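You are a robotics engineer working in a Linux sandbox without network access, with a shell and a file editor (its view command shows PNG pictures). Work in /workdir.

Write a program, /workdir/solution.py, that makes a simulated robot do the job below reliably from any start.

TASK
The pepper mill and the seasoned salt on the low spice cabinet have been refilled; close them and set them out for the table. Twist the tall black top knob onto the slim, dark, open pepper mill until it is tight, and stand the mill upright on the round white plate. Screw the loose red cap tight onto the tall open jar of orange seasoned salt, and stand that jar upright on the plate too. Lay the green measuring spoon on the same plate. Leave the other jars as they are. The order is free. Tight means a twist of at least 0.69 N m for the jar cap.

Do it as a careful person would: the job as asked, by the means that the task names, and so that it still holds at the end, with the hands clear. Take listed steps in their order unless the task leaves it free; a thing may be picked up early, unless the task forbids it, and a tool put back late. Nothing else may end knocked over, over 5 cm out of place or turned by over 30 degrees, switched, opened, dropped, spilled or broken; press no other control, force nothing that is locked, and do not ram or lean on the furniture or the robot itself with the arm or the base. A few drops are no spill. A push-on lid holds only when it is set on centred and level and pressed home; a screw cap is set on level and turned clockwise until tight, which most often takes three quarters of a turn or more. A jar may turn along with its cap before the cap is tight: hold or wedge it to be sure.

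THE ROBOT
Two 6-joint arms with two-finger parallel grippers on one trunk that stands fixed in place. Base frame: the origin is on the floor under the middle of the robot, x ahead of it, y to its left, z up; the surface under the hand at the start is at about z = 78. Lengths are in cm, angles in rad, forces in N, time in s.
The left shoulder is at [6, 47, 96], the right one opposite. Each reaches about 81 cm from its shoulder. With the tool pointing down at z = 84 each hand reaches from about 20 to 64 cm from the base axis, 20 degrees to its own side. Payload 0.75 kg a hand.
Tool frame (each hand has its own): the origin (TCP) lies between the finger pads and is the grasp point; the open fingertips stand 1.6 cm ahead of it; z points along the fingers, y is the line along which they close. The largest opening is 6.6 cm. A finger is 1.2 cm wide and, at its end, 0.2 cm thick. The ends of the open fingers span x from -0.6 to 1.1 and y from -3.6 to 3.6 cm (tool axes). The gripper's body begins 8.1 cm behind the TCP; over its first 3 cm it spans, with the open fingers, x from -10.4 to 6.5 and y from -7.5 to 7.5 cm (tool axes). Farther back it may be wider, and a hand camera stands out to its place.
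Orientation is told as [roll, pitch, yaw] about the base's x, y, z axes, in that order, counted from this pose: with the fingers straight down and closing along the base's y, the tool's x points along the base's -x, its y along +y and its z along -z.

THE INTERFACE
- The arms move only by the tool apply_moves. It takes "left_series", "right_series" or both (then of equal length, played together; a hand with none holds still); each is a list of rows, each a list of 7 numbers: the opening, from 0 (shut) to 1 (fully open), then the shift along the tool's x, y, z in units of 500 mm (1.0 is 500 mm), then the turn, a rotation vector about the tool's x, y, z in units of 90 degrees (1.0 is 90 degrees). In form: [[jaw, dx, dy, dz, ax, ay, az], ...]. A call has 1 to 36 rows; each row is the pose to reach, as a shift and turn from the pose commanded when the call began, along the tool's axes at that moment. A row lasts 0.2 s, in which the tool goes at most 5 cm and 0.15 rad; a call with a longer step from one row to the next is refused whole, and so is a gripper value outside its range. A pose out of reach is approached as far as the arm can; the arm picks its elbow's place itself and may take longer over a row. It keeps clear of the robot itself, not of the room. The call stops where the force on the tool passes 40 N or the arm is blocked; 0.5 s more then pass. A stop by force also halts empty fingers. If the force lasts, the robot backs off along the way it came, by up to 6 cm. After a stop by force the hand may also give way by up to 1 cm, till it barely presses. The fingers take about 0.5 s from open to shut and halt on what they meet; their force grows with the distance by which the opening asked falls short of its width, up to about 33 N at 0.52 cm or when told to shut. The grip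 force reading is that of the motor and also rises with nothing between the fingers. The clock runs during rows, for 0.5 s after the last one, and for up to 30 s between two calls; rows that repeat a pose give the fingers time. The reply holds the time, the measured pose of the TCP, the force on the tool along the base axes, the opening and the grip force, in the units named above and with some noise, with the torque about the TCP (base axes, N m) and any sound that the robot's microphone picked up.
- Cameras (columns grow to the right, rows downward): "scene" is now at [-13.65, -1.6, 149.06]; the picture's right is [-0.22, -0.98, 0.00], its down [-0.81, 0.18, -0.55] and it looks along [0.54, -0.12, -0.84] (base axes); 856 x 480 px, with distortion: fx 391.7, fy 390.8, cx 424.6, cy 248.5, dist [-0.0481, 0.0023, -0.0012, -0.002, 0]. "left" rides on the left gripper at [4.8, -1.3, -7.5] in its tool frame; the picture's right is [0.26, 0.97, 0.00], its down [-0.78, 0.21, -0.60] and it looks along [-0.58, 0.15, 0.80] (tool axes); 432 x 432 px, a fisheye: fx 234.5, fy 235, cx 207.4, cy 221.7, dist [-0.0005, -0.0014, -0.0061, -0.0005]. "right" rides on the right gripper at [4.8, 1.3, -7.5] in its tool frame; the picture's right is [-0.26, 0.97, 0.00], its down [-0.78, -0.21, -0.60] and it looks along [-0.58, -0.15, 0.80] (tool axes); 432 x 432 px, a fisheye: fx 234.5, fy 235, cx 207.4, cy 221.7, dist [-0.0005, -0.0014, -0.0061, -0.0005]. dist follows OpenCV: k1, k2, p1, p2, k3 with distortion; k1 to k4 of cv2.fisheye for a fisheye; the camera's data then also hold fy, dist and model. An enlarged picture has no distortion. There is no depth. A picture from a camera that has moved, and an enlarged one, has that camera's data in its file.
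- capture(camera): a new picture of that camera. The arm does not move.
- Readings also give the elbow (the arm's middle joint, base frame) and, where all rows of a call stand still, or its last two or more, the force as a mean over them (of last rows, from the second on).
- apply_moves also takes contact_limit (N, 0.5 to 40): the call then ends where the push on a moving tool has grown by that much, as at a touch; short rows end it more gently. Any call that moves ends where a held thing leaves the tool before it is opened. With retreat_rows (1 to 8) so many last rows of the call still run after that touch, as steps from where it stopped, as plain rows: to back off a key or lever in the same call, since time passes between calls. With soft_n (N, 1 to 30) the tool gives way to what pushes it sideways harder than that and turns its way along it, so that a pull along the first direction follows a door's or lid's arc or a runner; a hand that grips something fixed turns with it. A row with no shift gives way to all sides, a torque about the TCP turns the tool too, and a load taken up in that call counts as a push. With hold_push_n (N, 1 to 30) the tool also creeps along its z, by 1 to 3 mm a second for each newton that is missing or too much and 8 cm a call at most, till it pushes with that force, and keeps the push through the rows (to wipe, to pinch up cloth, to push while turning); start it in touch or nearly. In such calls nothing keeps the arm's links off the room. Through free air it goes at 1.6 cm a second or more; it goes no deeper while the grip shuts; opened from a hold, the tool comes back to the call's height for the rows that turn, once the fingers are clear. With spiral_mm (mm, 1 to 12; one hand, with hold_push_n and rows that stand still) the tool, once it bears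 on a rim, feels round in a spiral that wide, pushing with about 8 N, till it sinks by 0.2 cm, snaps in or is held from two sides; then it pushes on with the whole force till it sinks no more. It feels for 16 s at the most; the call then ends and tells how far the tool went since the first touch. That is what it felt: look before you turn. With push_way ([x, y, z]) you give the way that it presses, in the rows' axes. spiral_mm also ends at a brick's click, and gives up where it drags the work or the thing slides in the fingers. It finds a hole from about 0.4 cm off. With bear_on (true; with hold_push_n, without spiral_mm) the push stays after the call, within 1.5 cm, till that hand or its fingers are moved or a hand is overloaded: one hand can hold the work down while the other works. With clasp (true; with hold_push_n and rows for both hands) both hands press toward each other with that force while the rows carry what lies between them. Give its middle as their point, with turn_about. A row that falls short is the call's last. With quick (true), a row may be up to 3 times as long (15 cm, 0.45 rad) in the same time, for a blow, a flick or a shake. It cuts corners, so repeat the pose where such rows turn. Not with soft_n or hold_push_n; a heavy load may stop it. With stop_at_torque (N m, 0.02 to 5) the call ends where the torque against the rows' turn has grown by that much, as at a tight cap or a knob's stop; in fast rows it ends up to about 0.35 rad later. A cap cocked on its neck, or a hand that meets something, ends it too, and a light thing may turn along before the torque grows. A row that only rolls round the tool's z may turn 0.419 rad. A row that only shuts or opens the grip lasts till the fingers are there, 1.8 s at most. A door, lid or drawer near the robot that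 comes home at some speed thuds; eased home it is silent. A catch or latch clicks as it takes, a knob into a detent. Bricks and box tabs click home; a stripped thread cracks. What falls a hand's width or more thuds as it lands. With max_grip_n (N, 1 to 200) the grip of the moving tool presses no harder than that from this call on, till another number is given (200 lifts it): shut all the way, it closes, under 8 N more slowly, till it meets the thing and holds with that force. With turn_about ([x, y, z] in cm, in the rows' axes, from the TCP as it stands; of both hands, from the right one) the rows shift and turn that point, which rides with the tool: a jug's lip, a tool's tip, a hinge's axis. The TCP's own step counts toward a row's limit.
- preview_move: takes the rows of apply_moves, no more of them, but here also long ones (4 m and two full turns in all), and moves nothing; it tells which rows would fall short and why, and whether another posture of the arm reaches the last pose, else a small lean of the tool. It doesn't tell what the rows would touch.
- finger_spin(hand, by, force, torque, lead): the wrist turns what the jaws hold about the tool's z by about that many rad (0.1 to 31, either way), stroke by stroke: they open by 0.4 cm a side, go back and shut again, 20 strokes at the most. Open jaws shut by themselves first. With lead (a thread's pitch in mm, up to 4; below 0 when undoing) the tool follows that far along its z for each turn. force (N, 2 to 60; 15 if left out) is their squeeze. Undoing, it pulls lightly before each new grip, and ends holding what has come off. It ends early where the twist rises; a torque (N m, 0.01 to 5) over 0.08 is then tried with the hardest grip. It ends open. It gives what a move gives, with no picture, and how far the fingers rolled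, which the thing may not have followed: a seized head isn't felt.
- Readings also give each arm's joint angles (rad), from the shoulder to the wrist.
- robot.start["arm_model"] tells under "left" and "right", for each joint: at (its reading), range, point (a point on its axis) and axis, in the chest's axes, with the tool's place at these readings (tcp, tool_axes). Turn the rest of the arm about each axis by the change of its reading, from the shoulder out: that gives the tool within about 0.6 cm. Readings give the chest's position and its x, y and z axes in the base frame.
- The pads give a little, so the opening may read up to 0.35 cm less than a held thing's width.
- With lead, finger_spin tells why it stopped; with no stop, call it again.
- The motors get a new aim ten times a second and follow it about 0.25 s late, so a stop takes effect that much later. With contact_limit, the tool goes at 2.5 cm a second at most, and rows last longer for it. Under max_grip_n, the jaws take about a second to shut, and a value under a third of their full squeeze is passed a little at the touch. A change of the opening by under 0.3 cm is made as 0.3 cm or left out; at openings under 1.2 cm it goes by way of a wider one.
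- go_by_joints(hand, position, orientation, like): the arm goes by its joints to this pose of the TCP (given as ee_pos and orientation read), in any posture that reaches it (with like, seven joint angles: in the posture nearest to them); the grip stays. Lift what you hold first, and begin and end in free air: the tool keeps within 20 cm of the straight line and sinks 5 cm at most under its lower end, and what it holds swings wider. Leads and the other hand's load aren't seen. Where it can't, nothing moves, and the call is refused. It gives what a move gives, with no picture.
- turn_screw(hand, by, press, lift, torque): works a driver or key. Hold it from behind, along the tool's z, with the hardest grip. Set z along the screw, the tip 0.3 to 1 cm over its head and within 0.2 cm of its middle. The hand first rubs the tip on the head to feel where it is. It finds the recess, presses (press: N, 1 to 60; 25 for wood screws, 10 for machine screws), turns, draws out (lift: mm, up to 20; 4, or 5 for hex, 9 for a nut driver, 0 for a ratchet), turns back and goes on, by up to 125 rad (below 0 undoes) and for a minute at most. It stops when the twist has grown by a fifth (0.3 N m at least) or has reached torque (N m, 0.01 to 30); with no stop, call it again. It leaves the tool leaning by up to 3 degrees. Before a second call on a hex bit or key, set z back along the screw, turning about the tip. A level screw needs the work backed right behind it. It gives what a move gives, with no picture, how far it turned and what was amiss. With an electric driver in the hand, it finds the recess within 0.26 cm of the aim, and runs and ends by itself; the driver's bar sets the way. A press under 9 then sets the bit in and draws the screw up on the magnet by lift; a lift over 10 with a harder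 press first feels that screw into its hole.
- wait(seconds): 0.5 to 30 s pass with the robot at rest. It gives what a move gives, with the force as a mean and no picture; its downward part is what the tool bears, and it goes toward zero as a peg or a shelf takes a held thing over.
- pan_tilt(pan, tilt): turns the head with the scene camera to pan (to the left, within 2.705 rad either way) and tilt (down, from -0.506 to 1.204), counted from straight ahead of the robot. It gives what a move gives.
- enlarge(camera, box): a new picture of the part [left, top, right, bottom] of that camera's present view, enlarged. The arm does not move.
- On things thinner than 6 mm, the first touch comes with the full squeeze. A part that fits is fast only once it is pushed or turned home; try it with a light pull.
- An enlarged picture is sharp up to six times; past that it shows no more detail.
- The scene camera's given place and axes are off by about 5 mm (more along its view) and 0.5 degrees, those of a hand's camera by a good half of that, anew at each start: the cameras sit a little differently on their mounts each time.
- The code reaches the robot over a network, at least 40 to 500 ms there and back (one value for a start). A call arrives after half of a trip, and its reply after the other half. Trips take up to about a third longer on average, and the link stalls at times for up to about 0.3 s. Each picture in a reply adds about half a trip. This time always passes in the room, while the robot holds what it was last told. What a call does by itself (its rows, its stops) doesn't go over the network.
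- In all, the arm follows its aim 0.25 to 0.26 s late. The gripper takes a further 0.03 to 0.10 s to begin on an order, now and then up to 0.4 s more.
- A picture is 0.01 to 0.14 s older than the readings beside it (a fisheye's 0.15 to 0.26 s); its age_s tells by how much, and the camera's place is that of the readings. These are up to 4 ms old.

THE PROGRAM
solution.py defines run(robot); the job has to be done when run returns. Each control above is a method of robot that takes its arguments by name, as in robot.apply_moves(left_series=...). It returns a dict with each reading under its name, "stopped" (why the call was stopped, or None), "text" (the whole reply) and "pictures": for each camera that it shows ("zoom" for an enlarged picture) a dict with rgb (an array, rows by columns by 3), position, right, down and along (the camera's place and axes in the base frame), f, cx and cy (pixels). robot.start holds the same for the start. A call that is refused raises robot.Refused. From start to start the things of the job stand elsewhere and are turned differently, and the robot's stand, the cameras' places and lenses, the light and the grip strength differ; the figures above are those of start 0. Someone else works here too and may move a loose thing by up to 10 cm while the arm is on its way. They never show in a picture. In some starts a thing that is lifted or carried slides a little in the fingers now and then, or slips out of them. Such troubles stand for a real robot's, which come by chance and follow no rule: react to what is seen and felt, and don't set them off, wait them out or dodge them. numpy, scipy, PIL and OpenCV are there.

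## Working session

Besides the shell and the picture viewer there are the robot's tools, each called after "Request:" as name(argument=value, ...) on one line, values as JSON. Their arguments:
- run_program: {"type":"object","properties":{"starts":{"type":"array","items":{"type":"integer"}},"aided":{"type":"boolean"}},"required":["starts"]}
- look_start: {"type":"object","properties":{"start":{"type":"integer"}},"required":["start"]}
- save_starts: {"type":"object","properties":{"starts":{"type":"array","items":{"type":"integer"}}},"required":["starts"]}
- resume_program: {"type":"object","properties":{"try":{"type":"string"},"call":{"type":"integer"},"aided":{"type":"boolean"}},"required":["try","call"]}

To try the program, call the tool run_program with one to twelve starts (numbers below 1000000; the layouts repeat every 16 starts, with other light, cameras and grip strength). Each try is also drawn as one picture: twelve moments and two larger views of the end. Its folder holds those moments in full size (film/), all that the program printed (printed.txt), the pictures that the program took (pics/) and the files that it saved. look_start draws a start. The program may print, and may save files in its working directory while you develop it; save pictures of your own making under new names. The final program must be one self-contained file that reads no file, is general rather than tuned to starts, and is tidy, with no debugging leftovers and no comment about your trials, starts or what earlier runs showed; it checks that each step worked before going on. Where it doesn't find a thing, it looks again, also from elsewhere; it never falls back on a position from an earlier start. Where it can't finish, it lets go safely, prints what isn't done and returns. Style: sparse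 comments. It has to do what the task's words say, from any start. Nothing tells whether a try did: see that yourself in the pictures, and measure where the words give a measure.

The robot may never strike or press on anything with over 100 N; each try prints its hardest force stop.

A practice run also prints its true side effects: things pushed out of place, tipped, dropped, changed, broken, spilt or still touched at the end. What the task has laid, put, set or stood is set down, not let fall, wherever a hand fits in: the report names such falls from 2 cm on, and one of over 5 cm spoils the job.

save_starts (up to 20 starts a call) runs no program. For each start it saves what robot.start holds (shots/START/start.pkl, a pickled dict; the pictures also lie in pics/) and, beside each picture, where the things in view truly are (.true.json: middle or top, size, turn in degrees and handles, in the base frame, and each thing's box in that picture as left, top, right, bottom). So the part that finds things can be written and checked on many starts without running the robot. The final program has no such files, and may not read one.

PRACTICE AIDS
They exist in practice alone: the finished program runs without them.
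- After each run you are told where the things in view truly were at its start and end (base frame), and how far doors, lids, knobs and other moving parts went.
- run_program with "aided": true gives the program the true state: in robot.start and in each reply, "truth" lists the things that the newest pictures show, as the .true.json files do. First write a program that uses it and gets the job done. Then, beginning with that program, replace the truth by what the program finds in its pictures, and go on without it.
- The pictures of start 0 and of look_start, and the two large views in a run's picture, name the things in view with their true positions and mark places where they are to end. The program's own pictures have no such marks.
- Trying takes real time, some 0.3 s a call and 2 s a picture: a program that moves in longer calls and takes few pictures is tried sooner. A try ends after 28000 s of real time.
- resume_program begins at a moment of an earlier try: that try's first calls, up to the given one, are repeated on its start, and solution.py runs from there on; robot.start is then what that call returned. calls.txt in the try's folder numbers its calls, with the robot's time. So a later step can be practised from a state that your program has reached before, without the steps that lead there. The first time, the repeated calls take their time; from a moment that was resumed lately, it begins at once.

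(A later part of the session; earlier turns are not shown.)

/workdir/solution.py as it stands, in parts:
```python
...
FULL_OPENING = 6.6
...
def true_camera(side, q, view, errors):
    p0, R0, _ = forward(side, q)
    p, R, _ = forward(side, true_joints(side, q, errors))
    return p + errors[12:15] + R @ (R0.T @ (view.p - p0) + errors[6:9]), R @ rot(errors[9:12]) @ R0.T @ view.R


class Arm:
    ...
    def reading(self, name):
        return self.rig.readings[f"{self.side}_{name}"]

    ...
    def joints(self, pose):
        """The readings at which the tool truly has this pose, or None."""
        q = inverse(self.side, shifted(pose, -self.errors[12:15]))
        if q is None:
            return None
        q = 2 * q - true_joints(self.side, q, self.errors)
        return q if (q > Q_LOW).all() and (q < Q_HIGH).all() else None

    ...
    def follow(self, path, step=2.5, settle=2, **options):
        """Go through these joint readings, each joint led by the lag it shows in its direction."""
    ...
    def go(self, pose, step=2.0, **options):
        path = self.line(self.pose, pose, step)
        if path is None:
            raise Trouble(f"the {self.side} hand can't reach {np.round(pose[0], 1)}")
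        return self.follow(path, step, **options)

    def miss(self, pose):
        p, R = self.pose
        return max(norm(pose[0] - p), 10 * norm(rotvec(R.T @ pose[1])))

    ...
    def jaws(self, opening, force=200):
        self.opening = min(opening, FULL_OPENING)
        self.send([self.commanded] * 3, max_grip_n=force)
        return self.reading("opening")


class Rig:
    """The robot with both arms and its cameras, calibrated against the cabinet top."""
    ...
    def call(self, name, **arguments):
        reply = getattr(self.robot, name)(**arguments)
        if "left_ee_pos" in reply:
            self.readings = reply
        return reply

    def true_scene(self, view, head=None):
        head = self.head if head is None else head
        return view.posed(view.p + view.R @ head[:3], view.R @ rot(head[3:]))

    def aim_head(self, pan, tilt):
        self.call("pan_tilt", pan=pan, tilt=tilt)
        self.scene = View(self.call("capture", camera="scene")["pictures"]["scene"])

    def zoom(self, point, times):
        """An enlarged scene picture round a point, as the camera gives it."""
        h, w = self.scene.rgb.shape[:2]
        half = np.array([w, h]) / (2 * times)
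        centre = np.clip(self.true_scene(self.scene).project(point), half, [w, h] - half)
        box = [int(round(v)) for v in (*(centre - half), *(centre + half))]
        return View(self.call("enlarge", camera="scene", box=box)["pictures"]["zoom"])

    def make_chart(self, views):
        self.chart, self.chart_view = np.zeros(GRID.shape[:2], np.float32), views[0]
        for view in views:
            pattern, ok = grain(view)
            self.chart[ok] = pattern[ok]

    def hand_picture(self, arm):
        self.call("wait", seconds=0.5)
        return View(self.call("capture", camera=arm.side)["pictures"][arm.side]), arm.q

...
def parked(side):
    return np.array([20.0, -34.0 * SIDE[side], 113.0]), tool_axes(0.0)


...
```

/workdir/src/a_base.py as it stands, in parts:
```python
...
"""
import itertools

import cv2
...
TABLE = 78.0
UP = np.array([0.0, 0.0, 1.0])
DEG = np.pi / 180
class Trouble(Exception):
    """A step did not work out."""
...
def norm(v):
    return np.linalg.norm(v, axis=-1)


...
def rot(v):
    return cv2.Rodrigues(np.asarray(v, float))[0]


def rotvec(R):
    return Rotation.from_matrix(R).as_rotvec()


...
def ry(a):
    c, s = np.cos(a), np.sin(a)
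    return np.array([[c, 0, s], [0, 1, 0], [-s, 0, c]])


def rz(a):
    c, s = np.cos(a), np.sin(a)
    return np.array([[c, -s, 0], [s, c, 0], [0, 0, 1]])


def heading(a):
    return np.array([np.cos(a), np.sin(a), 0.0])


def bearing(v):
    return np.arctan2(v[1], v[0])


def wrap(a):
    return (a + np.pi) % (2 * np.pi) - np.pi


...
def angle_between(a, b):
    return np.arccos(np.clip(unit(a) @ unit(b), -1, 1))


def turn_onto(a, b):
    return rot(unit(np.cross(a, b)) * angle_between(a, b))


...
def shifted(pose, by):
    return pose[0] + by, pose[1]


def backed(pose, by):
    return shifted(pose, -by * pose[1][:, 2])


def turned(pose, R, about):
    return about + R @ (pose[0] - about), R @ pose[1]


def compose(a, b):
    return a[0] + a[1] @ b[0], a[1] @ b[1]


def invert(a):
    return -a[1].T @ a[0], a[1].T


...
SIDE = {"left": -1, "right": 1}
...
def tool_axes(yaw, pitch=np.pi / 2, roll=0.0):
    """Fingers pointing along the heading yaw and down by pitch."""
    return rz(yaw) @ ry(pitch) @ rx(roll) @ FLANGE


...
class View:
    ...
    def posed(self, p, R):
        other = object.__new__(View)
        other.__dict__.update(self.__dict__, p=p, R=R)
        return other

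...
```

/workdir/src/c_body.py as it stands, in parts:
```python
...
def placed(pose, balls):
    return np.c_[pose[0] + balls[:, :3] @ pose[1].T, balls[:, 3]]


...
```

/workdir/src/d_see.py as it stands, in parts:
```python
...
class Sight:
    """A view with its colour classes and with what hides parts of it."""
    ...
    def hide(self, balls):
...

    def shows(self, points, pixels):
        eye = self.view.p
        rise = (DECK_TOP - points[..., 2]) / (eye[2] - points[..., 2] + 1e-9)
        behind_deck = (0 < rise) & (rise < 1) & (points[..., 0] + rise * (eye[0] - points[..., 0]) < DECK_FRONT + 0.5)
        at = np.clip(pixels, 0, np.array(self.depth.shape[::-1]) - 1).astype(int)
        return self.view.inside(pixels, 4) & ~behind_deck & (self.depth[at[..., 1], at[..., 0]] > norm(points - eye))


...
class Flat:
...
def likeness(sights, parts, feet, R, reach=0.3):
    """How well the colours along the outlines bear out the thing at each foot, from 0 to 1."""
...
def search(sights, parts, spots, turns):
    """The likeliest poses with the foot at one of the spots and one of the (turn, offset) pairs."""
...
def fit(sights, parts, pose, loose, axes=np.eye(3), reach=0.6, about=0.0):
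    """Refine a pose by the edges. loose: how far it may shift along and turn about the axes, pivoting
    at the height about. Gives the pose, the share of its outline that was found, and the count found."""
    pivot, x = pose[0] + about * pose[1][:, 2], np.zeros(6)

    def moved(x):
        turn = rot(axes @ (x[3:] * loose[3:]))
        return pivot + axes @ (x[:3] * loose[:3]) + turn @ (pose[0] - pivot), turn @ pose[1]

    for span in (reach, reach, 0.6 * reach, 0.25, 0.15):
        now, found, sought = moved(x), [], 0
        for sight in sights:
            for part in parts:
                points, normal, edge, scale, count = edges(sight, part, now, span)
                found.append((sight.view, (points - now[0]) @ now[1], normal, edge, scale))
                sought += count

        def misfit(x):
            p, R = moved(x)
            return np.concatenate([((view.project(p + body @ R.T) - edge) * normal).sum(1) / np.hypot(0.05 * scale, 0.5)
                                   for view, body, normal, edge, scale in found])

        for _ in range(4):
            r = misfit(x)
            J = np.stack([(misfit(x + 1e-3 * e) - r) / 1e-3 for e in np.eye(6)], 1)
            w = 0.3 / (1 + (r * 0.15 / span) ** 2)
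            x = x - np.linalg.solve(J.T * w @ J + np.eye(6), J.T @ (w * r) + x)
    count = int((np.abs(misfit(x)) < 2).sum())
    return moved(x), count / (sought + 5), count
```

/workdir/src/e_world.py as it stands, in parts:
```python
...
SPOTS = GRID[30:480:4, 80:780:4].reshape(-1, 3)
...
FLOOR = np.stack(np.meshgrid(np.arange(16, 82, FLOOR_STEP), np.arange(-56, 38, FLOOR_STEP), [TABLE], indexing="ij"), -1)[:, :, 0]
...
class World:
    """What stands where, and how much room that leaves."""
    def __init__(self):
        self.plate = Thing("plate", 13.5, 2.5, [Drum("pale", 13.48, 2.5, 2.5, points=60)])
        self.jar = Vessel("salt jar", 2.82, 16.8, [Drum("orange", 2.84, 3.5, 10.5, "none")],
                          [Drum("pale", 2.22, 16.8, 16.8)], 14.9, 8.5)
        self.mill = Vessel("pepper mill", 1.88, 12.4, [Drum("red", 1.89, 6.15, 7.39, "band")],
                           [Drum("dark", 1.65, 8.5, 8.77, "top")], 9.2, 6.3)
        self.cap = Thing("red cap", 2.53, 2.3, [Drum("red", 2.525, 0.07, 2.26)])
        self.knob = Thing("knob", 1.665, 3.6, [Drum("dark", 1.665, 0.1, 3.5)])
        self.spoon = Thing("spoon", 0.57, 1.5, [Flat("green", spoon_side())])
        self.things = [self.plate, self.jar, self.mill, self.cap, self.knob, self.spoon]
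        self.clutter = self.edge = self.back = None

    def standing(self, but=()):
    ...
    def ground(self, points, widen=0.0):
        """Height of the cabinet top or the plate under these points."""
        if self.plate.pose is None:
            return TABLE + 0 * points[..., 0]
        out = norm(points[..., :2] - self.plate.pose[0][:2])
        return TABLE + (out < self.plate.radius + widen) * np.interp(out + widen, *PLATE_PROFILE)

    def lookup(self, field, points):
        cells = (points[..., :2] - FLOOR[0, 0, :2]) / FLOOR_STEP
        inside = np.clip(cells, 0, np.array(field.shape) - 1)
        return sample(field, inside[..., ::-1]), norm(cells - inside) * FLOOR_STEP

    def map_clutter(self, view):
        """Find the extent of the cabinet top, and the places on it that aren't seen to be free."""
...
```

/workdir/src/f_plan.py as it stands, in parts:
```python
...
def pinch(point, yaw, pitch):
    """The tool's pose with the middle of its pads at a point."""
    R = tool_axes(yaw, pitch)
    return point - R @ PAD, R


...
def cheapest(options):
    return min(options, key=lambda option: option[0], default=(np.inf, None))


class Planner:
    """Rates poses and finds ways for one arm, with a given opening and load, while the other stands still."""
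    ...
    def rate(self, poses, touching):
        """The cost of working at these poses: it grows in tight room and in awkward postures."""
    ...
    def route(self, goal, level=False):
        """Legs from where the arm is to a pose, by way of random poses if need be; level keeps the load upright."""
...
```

```bash
cd /workdir; python3 - <<'EOF'
s=open('src/d_see.py').read()
s=s.replace('''    def shows(self, points, pixels):''','''    def behind(self, balls):
        other = copy.copy(self)
        other.depth = self.depth.copy()
        other.hide(balls)
        return other

    def shows(self, points, pixels):''')
s=s.replace("    return moved(x), count / (sought + 5), count","    return moved(x), count / (sought + 5), sought")
s=s.replace("the share of its outline that was found, and the count found","the share of its outline found, and how much of that is in sight")
open('src/d_see.py','w').write(s)
s=open('src/a_base.py').read()
s=s.replace("import itertools\n","import copy\n")
s=s.replace('''        other = object.__new__(View)
        other.__dict__.update(self.__dict__, p=p, R=R)
        return other''','''        other = copy.copy(self)
        other.p, other.R = p, R
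        return other''')
open('src/a_base.py','w').write(s)
s=open('src/e_world.py').read()
s=s.replace("        self.clutter = self.edge = self.back = None\n","        self.clutter = self.edge = np.zeros(FLOOR.shape[:2], np.float32)\n        self.back = 70.0\n")
open('src/e_world.py','w').write(s)
EOF
cat > src/g_look.py <<'EOF'


# ---------------------------------------------------- moving about and looking

SURVEY_POSES = [((28, 12, 105), 0, 90, 0), ((28, 10, 105), 0, 90, -80), ((32, 4, 106), -58, 65, 40),
                ((42, -8, 109), -57, 25, 160), ((32, 10, 110), -55, 5, 160), ((33, 14, 106), -50, 80, 110),
                ((45, 20, 106), 10, 80, 0)]
MIDDLE = np.array([40.0, -6.0, TABLE + 3])
STANDING = np.array([1, 1, 1e-3, 1e-4, 1e-4, 1e-4])
RESTING = np.array([1, 1, 0.3, 0.03, 0.03, 0.2])
IN_HAND = np.array([0.6, 0.1, 0.6, 0.01, 0.2, 1e-4])


class Scout:
    """Moves the arms about safely and keeps the world up to date."""

    def __init__(self, robot):
        self.rig, self.world = Rig(robot), World()
        self.arms = list(self.rig.arms.values())

    def planner(self, arm):
        load = arm.load
        return Planner(self.world, arm, arm.reading("opening"), load, load and load.grip)

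    def travel(self, arm, pose):
        legs = self.planner(arm).route(pose, level=isinstance(arm.load, Vessel) and not arm.load.tight)
        if legs is None:
            raise Trouble(f"no free way for the {arm.side} hand")
        note('route', arm.side, pose[0], len(legs))  #dbg
        path = [q for leg in legs for q in leg[1:] + leg[-1:]]
        stopped = arm.follow(path, 2.2 if arm.load else 3.0)
        self.check_load(arm)
        if stopped:
            raise Trouble(f"the {arm.side} arm was stopped: {stopped}")

    def check_load(self, arm):
        thing = arm.load
        if thing and arm.reading("opening") < 1.2 * thing.radius - 0.2:
            arm.load = thing.hand = thing.pose = None
            raise Trouble(f"the {thing.name} slipped out of the {arm.side} hand")

    def park(self, arm):
        if arm.miss(parked(arm.side)) > 3:
            self.travel(arm, parked(arm.side))

    def sight(self, view):
        return Sight(view, np.vstack([arm.balls for arm in self.arms]))

    def scene_sight(self, point, times):
        view = self.rig.true_scene(self.rig.zoom(point, times))
        keep('scene', self, view)  #dbg
        return self.sight(view)

    def hand_sight(self, arm):
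        view, q = self.rig.hand_picture(arm)
        view = view.posed(*true_camera(arm.side, q, view, arm.errors))
        keep(arm.side, self, view)  #dbg
        return self.sight(view)

    def survey_poses(self, arm):
        s = -SIDE[arm.side]
        return [(np.array([x, s * y, z], float), tool_axes(s * yaw * DEG, pitch * DEG, s * roll * DEG))
                for (x, y, z), yaw, pitch, roll in SURVEY_POSES]

    def calibrate(self):
        rig = self.rig
        for arm in self.arms:
            self.park(arm)
        rig.aim_head(0.0, 0.95)
        rig.make_chart([rig.zoom([40, -5, TABLE], 2.2), rig.zoom([33, 10, TABLE], 3.8), rig.zoom([33, -16, TABLE], 3.8)])
        for arm in self.arms:
            for pose in self.survey_poses(arm):
                self.travel(arm, pose)
                rig.sight(arm, *rig.hand_picture(arm))
            self.park(arm)
        fits = rig.calibrate()
        note('calibration', np.array(fits))  #dbg

    def unhidden(self, sights, thing):
        balls = self.world.balls(but=[thing])
        balls += [ball for arm in self.arms if arm.load not in (None, thing)
                  for ball in placed(compose(arm.pose, arm.load.grip), arm.load.balls)]
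        return [sight.behind(balls) for sight in sights]

    def refit(self, thing, sights, pose, reach=0.8):
        on_top = thing is self.world.plate or self.world.ground(pose[0], thing.radius) == TABLE
        loose = STANDING if on_top and pose[1][2, 2] > 0.999 else RESTING
        if thing is self.world.spoon:
            loose = np.maximum(loose, [0, 0, 0, 0, 0, 0.2])
        return fit(sights, thing.parts, pose, loose, reach=reach, about=thing.height / 2)

    def find(self, thing, sights):
        """Look for a thing where it was, then anywhere. True if seen, None if its place is hidden."""
        world, sights = self.world, self.unhidden(sights, thing)
        hidden = False
        if thing.pose is not None:
            pose, share, sought = self.refit(thing, sights, thing.pose)
            note('  refit', thing.name, pose[0], 'moved', pose[0] - thing.pose[0], f'{share:.2f}', sought)  #dbg
            if share > 0.4 and sought > 15:
                thing.pose = pose
                return True
            hidden = sought <= 15
        spots = SPOTS[::7] if thing is world.plate else np.c_[SPOTS[:, :2], world.ground(SPOTS)]
        if world.edge.any():
            spots = spots[(world.lookup(world.edge, spots)[0] > 0)]
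        if thing is world.spoon:
            stances = [[(rz(a), 0) for a in np.arange(0, 360, 6) * DEG]]
        else:
            lying = [(rz(a) @ ry(np.pi / 2), thing.radius * UP - thing.height / 2 * heading(a)) for a in np.arange(0, 360, 10) * DEG]
            stances = [[(np.eye(3), 0)]] + [lying] * (thing is not world.plate and world.edge.any())
        for turns in stances:
            for score, pose in search(sights, thing.parts, spots, turns)[:2]:
                pose, share, sought = self.refit(thing, sights, pose, 1.0)
                score = likeness(sights, thing.parts, pose[0][None], pose[1])[0]
                note('  search', thing.name, pose[0], pose[1][:, 2], f'{score:.2f} {share:.2f}', sought)  #dbg
                if score > 0.3 and share > 0.42 and sought > 15:
                    thing.pose = pose
                    return True
        return None if hidden else False

    def survey(self):
        """With the hands parked, find every loose thing; where one isn't seen, look with the hands too."""
        world = self.world
        for arm in self.arms:
            self.park(arm)
        scene = self.scene_sight(MIDDLE, 1.8)
        missing = [thing for thing in world.things if self.find(thing, [scene]) is False]
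        sights = [scene]
        for arm, pose in [(arm, self.survey_poses(arm)[i]) for i in (0, 6, 2, 5) for arm in self.arms]:
            if not missing:
                break
            world.expect_anything()
            self.travel(arm, pose)
            sights.append(self.hand_sight(arm))
            self.park(arm)
            missing = [thing for thing in missing if not self.find(thing, sights)]
        for thing in missing:
            thing.pose = None
        world.map_clutter(scene.view)

    def confirm(self, arm, thing):
        """A close look at a thing that the hand is about to work on; gives how far off it was."""
        before = thing.pose
        sight = self.hand_sight(arm)
        if not self.find(thing, [sight]) and not self.find(thing, [sight, self.scene_sight(before[0], 3)]):
            raise Trouble(f"the {thing.name} isn't where it was")
        if norm(thing.pose[0] - before[0]) > 1.2 or angle_between(thing.pose[1][:, 2], before[1][:, 2]) > 0.2:
            raise Trouble(f"the {thing.name} has moved")
        return compose(thing.pose, invert(before))

    def measure_grip(self, arm, sights):
        """See how the held thing lies in the fingers now."""
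        thing, tool = arm.load, arm.pose
        sights = self.unhidden(sights, thing)
        about = (-thing.grip[0] + PAD) @ thing.grip[1][:, 2]
        pose, share, sought = compose(tool, thing.grip), 0, 0
        for reach in (1.2, 0.5):
            pose, share, sought = fit(sights, thing.parts, pose, IN_HAND, tool[1], reach, about)
        grip = compose(invert(tool), pose)
        note('  grip', thing.name, grip[0], 'change', grip[0] - thing.grip[0], 'turn', rotvec(grip[1] @ thing.grip[1].T) / DEG, f'{share:.2f}', sought)  #dbg
        if share > 0.3:
            thing.grip = grip
        return share > 0.3
EOF
cat > src/h_job.py <<'EOF'


# ------------------------------------------------------------------ the job

def opening_for(thing):
    return min(2 * thing.radius + 2.0, FULL_OPENING)


class Job(Scout):

    def best_pinch(self, arm, thing, point, pitch, frame=(np.zeros(3), np.eye(3)), yaws=YAWS):
        """The cheapest way to have the pads at a point, given in a frame, with a free way there and back."""
        planner = Planner(self.world, arm, opening_for(thing))
        poses = [compose(frame, pinch(point, yaw, pitch)) for yaw in yaws]
        return cheapest((planner.rate([pose, backed(pose, AWAY / 2), backed(pose, AWAY)], thing)
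                         + 30 * pose[1][2, 1] ** 2, pose) for pose in poses)

    def grasp(self, arm, thing, pose):
        arm.jaws(opening_for(thing))
        self.travel(arm, backed(pose, AWAY))
        pose = compose(self.confirm(arm, thing), pose)
        arm.reach(backed(pose, 3), 1.5, 0.2)
        arm.reach(pose, 1.0)
        note('grasp', thing.name, 'miss', arm.pose[0] - pose[0])  #dbg
        width = arm.jaws(0)
        note('  width', width, truth_of(self, thing))  #dbg
        if not -0.6 < width - 2 * thing.radius < 0.4:
            arm.jaws(opening_for(thing))
            raise Trouble(f"the {thing.name} wasn't caught")
        p, R = compose(invert(arm.pose), thing.pose)
        middle = p + R[:, 2] * ((PAD - p) @ R[:, 2]) * (thing is not self.world.spoon)
        arm.load, thing.hand, thing.grip = thing, arm, (p - [0, middle[1], 0], R)

    def release(self, arm, way=None):
        thing = arm.load
        thing.pose = compose(arm.pose, thing.grip)
        arm.load = thing.hand = None
        arm.jaws(opening_for(thing))
        arm.go(backed(arm.pose, AWAY), 1.2)

    # --- setting a top on its vessel

    def plan_capping(self, arm, top, vessel, pitch):
        height = (top.height - 1.0) * UP if top is self.world.cap else 1.9 * UP
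        pick_cost, pick = self.best_pinch(arm, top, height, pitch, top.pose)
        if pick_cost == np.inf:
            return np.inf, None
        grip = compose(invert(pick), top.pose)
        empty, loaded = Planner(self.world, arm, opening_for(top)), Planner(self.world, arm, 2 * top.radius, top, grip)
        options = []
        for yaw in YAWS:
            on = pinch(vessel.pose[0] + vessel.seat * UP + height, yaw, pitch)
            over = shifted(on, (vessel.height - vessel.seat + 1) * UP)
            aside = shifted(over, 2 * UP + heading(yaw) * 4.0 * np.sin(pitch) ** 4)
            cost = empty.rate([on, over, backed(on, AWAY)], vessel)
            if cost < np.inf:
                options.append((cost + loaded.rate([over, aside], vessel), (on, aside)))
        cost, poses = cheapest(options)
        return pick_cost + cost + 3 * np.cos(pitch), (arm, pick, poses)

    def bring_top(self, top, vessel):
        cost, plan = cheapest(self.plan_capping(arm, top, vessel, pitch * DEG) for arm in self.arms for pitch in (90, 75, 60, 45))
        if plan is None:
            raise Trouble(f"no hand reaches both the {top.name} and the {vessel.name}")
        arm, pick, (on, aside) = plan
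        note('capping', arm.side, f'{cost:.1f}', 'pitch', np.arcsin(-on[1][2, 2]) / DEG, arm.joints(on))  #dbg
        self.grasp(arm, top, pick)
        arm.go(shifted(arm.pose, 3 * UP), 1.2, settle=0)
        self.travel(arm, aside)
        return arm, on, aside
EOF
cat > dev/dbg.py <<'EOF'


import pickle, time
np.set_printoptions(precision=2, suppress=True, linewidth=220)
LOG = []
AIDED = []
def note(*a): print(*a, flush=True)
def keep(tag, job, view):
    r = job.rig.readings
    LOG.append(dict(tag=tag, view=dict(view.__dict__), t=r['t'], balls=np.vstack([a.balls for a in job.arms]), tools={a.side: a.pose for a in job.arms},
                    poses={t.name: compose(t.hand.pose, t.grip) if t.hand else t.pose for t in job.world.things}, truth=r.get('truth')))
def dump(): pickle.dump(LOG, open('log.pkl', 'wb'))
NAMES = {'peppercorns jar': 'pepper mill', 'seasoned salt jar': 'salt jar', 'dinner plate': 'plate', 'teaspoon measure': 'spoon'}
def truths(job):
    if 'truth' not in job.rig.robot.start: return {}
    out = {}
    for t in job.rig.call('capture', camera='scene').get('truth', []):
        n = t['name']
        if n == 'jar cap' and t['centre'][1] > -30 + 0 * t['centre'][0]: n = {(51, 23): 'red cap', (50, 23): 'red cap', (33, 36): 'knob'}.get((int(round(10 * t['size'][0])), int(round(10 * t['size'][2]))), 'other')
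        out[NAMES.get(n, n)] = t
    return out
def truth_of(job, *things):
    T = truths(job)
    return ' | '.join(f"{t.name} {T[t.name]['centre']} yaw {T[t.name]['yaw']:.0f} tilt {T[t.name]['tilt']}" for t in things if t.name in T)
def state(arm):
    p, R = arm.pose
    return f"{arm.side} p {p} yaw {bearing(-R[:,0] + R[:,2])/DEG:.0f} F {arm.reading('force')} Tz {arm.reading('ft_torque')[2]} o {arm.reading('opening')}"
EOF
cat > build.sh <<'EOF'
#!/bin/bash
# build.sh [experiment file | final]
cd /workdir
if [ "$1" = final ]; then cat src/[a-z]_*.py | grep -v '#dbg' > solution.py
elif [ -n "$1" ]; then cat src/[a-y]_*.py dev/dbg.py $1 > solution.py
else cat src/[a-z]_*.py dev/dbg.py dev/wrap.py > solution.py; fi
python3 -m py_compile solution.py
EOF
chmod +x build.sh
cat > dev/e7.py <<'EOF'
def run(robot):
    try: main(robot)
    finally: dump()
def insert(job, arm, top, vessel, on, aside, tilt):
    sight = job.hand_sight(arm)
    job.measure_grip(arm, [sight]); job.find(vessel, [sight])
    R = turn_onto((on[1] @ top.grip[1])[:, 2], UP) @ on[1] @ top.grip[1]
    rim = vessel.pose[0] + vessel.height * UP
    def tool(off, lean=0.0):
        side = on[1][:, 1]
        return compose((rim + off[0] * side + off[1] * UP, rot(np.cross(UP, side) * lean) @ R), invert(top.grip))
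    def err(): return compose(arm.pose, top.grip)[0] - rim
    depth = vessel.height - vessel.seat
    if not tilt:
        arm.reach(tool((0, 1.5)), 1.0, 0.1); arm.reach(tool((0, 0.3)), 0.5, 0.05)
        note('   over', err(), truth_of(job, top, vessel))
        arm.go(tool((0, -0.8)), 0.25); note('   ', err())
    else:
        arm.reach(tool((0.5, 1.5), tilt), 1.0, 0.1); arm.reach(tool((0.5, 0.05), tilt), 0.5, 0.08)
        note('   over', err(), truth_of(job, top, vessel))
        arm.go(tool((-0.15, -0.1), tilt), 0.2); note('   ', err())
        arm.go(tool((-0.1, -0.7), 0.3 * tilt), 0.2); note('   ', err())
    ok = err()[2] < -0.35
    if ok:
        arm.go(tool((0, -depth - 0.1)), 0.3); ok = err()[2] < -depth + 0.6
    note('RESULT', top.name, 'tilt', round(tilt / DEG), 'ok' if ok else 'FAIL', err(), state(arm), truth_of(job, top, vessel))
    p = arm.pose
    arm.go(turned(shifted(p, (1.5 - err()[2]) * UP), rz(0.25), rim), 0.4)
    note('   lifted', truth_of(job, top, vessel))
    arm.reach(aside, 1.5, 0.3)
def main(robot):
    job = Job(robot); W = job.world
    job.calibrate(); job.survey()
    for top, vessel in ((W.cap, W.jar), (W.knob, W.mill)):
        home = top.pose
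        arm, on, aside = job.bring_top(top, vessel)
        for k in range(6): insert(job, arm, top, vessel, on, aside, (k % 2) * 12 * DEG)
        cost, pose = job.best_pinch(arm, top, home[0] + [0, 0, 2.0 if top is W.knob else 1.4], np.arcsin(-on[1][2, 2]))
        job.travel(arm, shifted(pose, 3 * UP)); arm.reach(pose); job.release(arm); job.survey()
EOF
python3 - <<'EOF'
s=open('/workdir/src/e_world.py').read()
s=s.replace("        self.clutter = self.edge = np.zeros(FLOOR.shape[:2], np.float32)\n        self.back = 70.0\n","""        self.edge, self.back = np.zeros(FLOOR.shape[:2], np.float32), 70.0
        self.expect_anything()

    def expect_anything(self):
        self.clutter = np.zeros(FLOOR.shape[:2], np.float32)
""")
open('/workdir/src/e_world.py','w').write(s)
EOF
./build.sh dev/e7.py
```

```text
(no output)
```

Request:
run_program(starts=[13,4], aided=true)

```text
start 13: the program crashed; ended at 165 s after 60 calls; force stops 0; side effects: none; picture: runs/010_start13/film.png
truly, at the start (base frame, cm): peppercorns jar middle [34.1, -1.2, 84.2], turned 102.0 degrees; dinner plate middle [51.0, 0.0, 79.2], turned -90.0 degrees; seasoned salt jar middle [37.9, 20.1, 86.4], turned 167.0 degrees; teaspoon measure middle [34.6, -21.9, 78.4], turned 17.0 degrees; jar cap middle [45.0, -22.0, 93.5], turned -72.0 degrees; spray cap middle [27.0, -34.0, 97.0], turned -75.0 degrees; jar cap middle [27.0, 2.0, 79.8], turned -90.0 degrees; meat tenderizer jar middle [45.0, -22.0, 86.1], turned -72.0 degrees; jar cap middle [28.0, 17.0, 79.1], turned -90.0 degrees; jar cap middle [53.0, -25.4, 94.5], turned -72.0 degrees; cooking spray can middle [27.0, -34.0, 88.0], turned -75.0 degrees; jar cap middle [43.0, -36.8, 97.0], turned -72.0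 degrees; onion salt jar middle [63.7, 10.1, 120.5], turned -52.0 degrees; jar cap middle [30.0, -38.9, 89.5], turned -72.0 degrees; ranch mix box middle [62.1, -18.3, 103.3], turned -90.0 degrees; garlic powder jar middle [63.7, -13.7, 105.6], turned -57.0 degrees
truly, at the end (base frame, cm): peppercorns jar middle [34.1, -1.2, 84.2], turned 102.0 degrees; dinner plate middle [51.0, 0.0, 79.2], turned -90.0 degrees; seasoned salt jar middle [37.9, 20.1, 86.4], turned 167.0 degrees; teaspoon measure middle [34.6, -21.9, 78.4], turned 17.0 degrees; spray cap middle [27.0, -34.0, 97.0], turned -75.0 degrees; jar cap middle [30.0, -38.9, 89.5], turned -72.0 degrees; cooking spray can middle [27.0, -34.0, 88.0], turned -75.0 degrees; jar cap middle [43.0, -36.8, 97.0], turned -72.0 degrees; jar cap middle [33.0, -43.0, 85.7], turned -72.0 degrees; popcorn salt jar middle [30.0, -38.9, 84.1], turned -72.0 degrees; jar cap middle [45.0, -22.0, 93.5], turned -72.0 degrees; steak seasoning jar middle [43.0, -36.8, 87.9], turned -72.0 degrees; white pepper jar middle [33.0, -43.0, 82.1], turned -72.0 degrees; jar cap middle [53.0, -40.9, 96.5], turned -72.0 degrees; jar cap middle [28.0, 17.0, 79.1], turned -90.0 degrees; jar cap middle [53.0, -25.4, 94.5], turned -72.0 degrees
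route left [ 20.  34. 113.] 1
route right [ 20. -34. 113.] 1
route left [ 28.  12. 105.] 1
route left [ 28.  10. 105.] 1
route left [ 32.   4. 106.] 1
route left [ 42.  -8. 109.] 1
route left [ 32.  10. 110.] 2
route left [ 33.  14. 106.] 2
route left [ 45.  20. 106.] 1
route left [ 20.  34. 113.] 1
route right [ 28. -12. 105.] 1
route right [ 28. -10. 105.] 1
route right [ 32.  -4. 106.] 1
route right [ 42.   8. 109.] 1
route right [ 32. -10. 110.] 2
route right [ 33. -14. 106.] 2
route right [ 45. -20. 106.] 1
route right [ 20. -34. 113.] 1
calibration [3.49 3.57 4.35 3.43 3.8  4.39 3.26 2.53 2.66 2.69 2.89 2.56 2.41 2.58]
  search plate [50.56  0.84 78.  ] [ 0. -0.  1.] 0.78 0.87 56
Traceback (most recent call last):
  File "solution.py", line 1257, in run
    try: main(robot)
         ~~~~^^^^^^^
  File "solution.py", line 1288, in main
    job.calibrate(); job.survey()
                     ~~~~~~~~~~^^
  File "solution.py", line 1122, in survey
    missing = [thing for thing in world.things if self.find(thing, [scene]) is False]
                                                  ~~~~~~~~~^^^^^^^^^^^^^^^^
  File "solution.py", line 1105, in find
    stances = [[(np.eye(3), 0)]] + [lying] * (thing is not world.plate and world.edge.any())
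                                   ~~~~~~~~^~~~~~~~~~~~~~~~~~~~~~~~~~~~~~~~~~~~~~~~~~~~~~~~~
TypeError: can't multiply sequence by non-int of type 'numpy.bool'

start 4: the program crashed; ended at 155 s after 59 calls; force stops 0; side effects: none; picture: runs/010_start4/film.png
truly, at the start (base frame, cm): peppercorns jar middle [25.9, -10.2, 84.2], turned 71.0 degrees; dinner plate middle [51.0, -5.0, 79.2], turned -90.0 degrees; seasoned salt jar middle [40.2, 13.9, 86.4], turned 32.0 degrees; teaspoon measure middle [24.6, -24.9, 78.4], turned 100.0 degrees; jar cap middle [45.0, -27.0, 93.5], turned -72.0 degrees; meat tenderizer jar middle [45.0, -27.0, 86.1], turned -72.0 degrees; spray cap middle [27.0, -39.0, 97.0], turned -75.0 degrees; jar cap middle [53.0, -30.4, 94.5], turned -72.0 degrees; jar cap middle [27.0, -3.0, 79.8], turned -90.0 degrees; jar cap middle [43.0, -41.8, 97.0], turned -72.0 degrees; ranch mix box middle [62.1, -23.3, 103.3], turned -90.0 degrees; jar cap middle [28.0, 12.0, 79.1], turned -90.0 degrees; garlic powder jar middle [63.7, -18.7, 105.6], turned -57.0 degrees; jar cap middle [63.7, -18.7, 110.3], turned -57.0 degrees; cooking spray can middle [27.0, -39.0, 88.0], turned -75.0 degrees; bay leaves jar middle [63.7, -5.6, 106.0], turned -48.0 degrees
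truly, at the end (base frame, cm): peppercorns jar middle [25.9, -10.2, 84.2], turned 71.0 degrees; dinner plate middle [51.0, -5.0, 79.2], turned -90.0 degrees; seasoned salt jar middle [40.2, 13.9, 86.4], turned 32.0 degrees; teaspoon measure middle [24.6, -24.9, 78.4], turned 100.0 degrees; spray cap middle [27.0, -39.0, 97.0], turned -75.0 degrees; jar cap middle [30.0, -43.9, 89.5], turned -72.0 degrees; cooking spray can middle [27.0, -39.0, 88.0], turned -75.0 degrees; jar cap middle [43.0, -41.8, 97.0], turned -72.0 degrees; jar cap middle [45.0, -27.0, 93.5], turned -72.0 degrees; popcorn salt jar middle [30.0, -43.9, 84.1], turned -72.0 degrees; jar cap middle [33.0, -48.0, 85.7], turned -72.0 degrees; steak seasoning jar middle [43.0, -41.8, 87.9], turned -72.0 degrees; jar cap middle [53.0, -30.4, 94.5], turned -72.0 degrees; meat tenderizer jar middle [45.0, -27.0, 86.1], turned -72.0 degrees; jar cap middle [53.0, -45.9, 96.5], turned -72.0 degrees; jar cap middle [28.0, 12.0, 79.1], turned -90.0 degrees
route left [ 20.  34. 113.] 1
route right [ 20. -34. 113.] 1
route left [ 28.  12. 105.] 1
route left [ 28.  10. 105.] 1
route left [ 32.   4. 106.] 1
route left [ 42.  -8. 109.] 2
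route left [ 32.  10. 110.] 2
route left [ 33.  14. 106.] 2
route left [ 45.  20. 106.] 1
route left [ 20.  34. 113.] 1
route right [ 28. -12. 105.] 1
route right [ 28. -10. 105.] 1
route right [ 32.  -4. 106.] 1
route right [ 42.   8. 109.] 1
route right [ 32. -10. 110.] 2
route right [ 33. -14. 106.] 2
route right [ 45. -20. 106.] 1
route right [ 20. -34. 113.] 1
calibration [5.07 2.5  3.34 4.96 6.99 3.25 4.07 2.56 3.08 2.5  5.16 5.26 2.44 2.99]
  search plate [51.11 -5.71 78.  ] [-0. -0.  1.] 0.82 0.92 55
Traceback (most recent call last):
  File "solution.py", line 1257, in run
    try: main(robot)
         ~~~~^^^^^^^
  File "solution.py", line 1288, in main
    job.calibrate(); job.survey()
                     ~~~~~~~~~~^^
  File "solution.py", line 1122, in survey
    missing = [thing for thing in world.things if self.find(thing, [scene]) is False]
                                                  ~~~~~~~~~^^^^^^^^^^^^^^^^
  File "solution.py", line 1105, in find
    stances = [[(np.eye(3), 0)]] + [lying] * (thing is not world.plate and world.edge.any())
                                   ~~~~~~~~^~~~~~~~~~~~~~~~~~~~~~~~~~~~~~~~~~~~~~~~~~~~~~~~~
TypeError: can't multiply sequence by non-int of type 'numpy.bool'
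```

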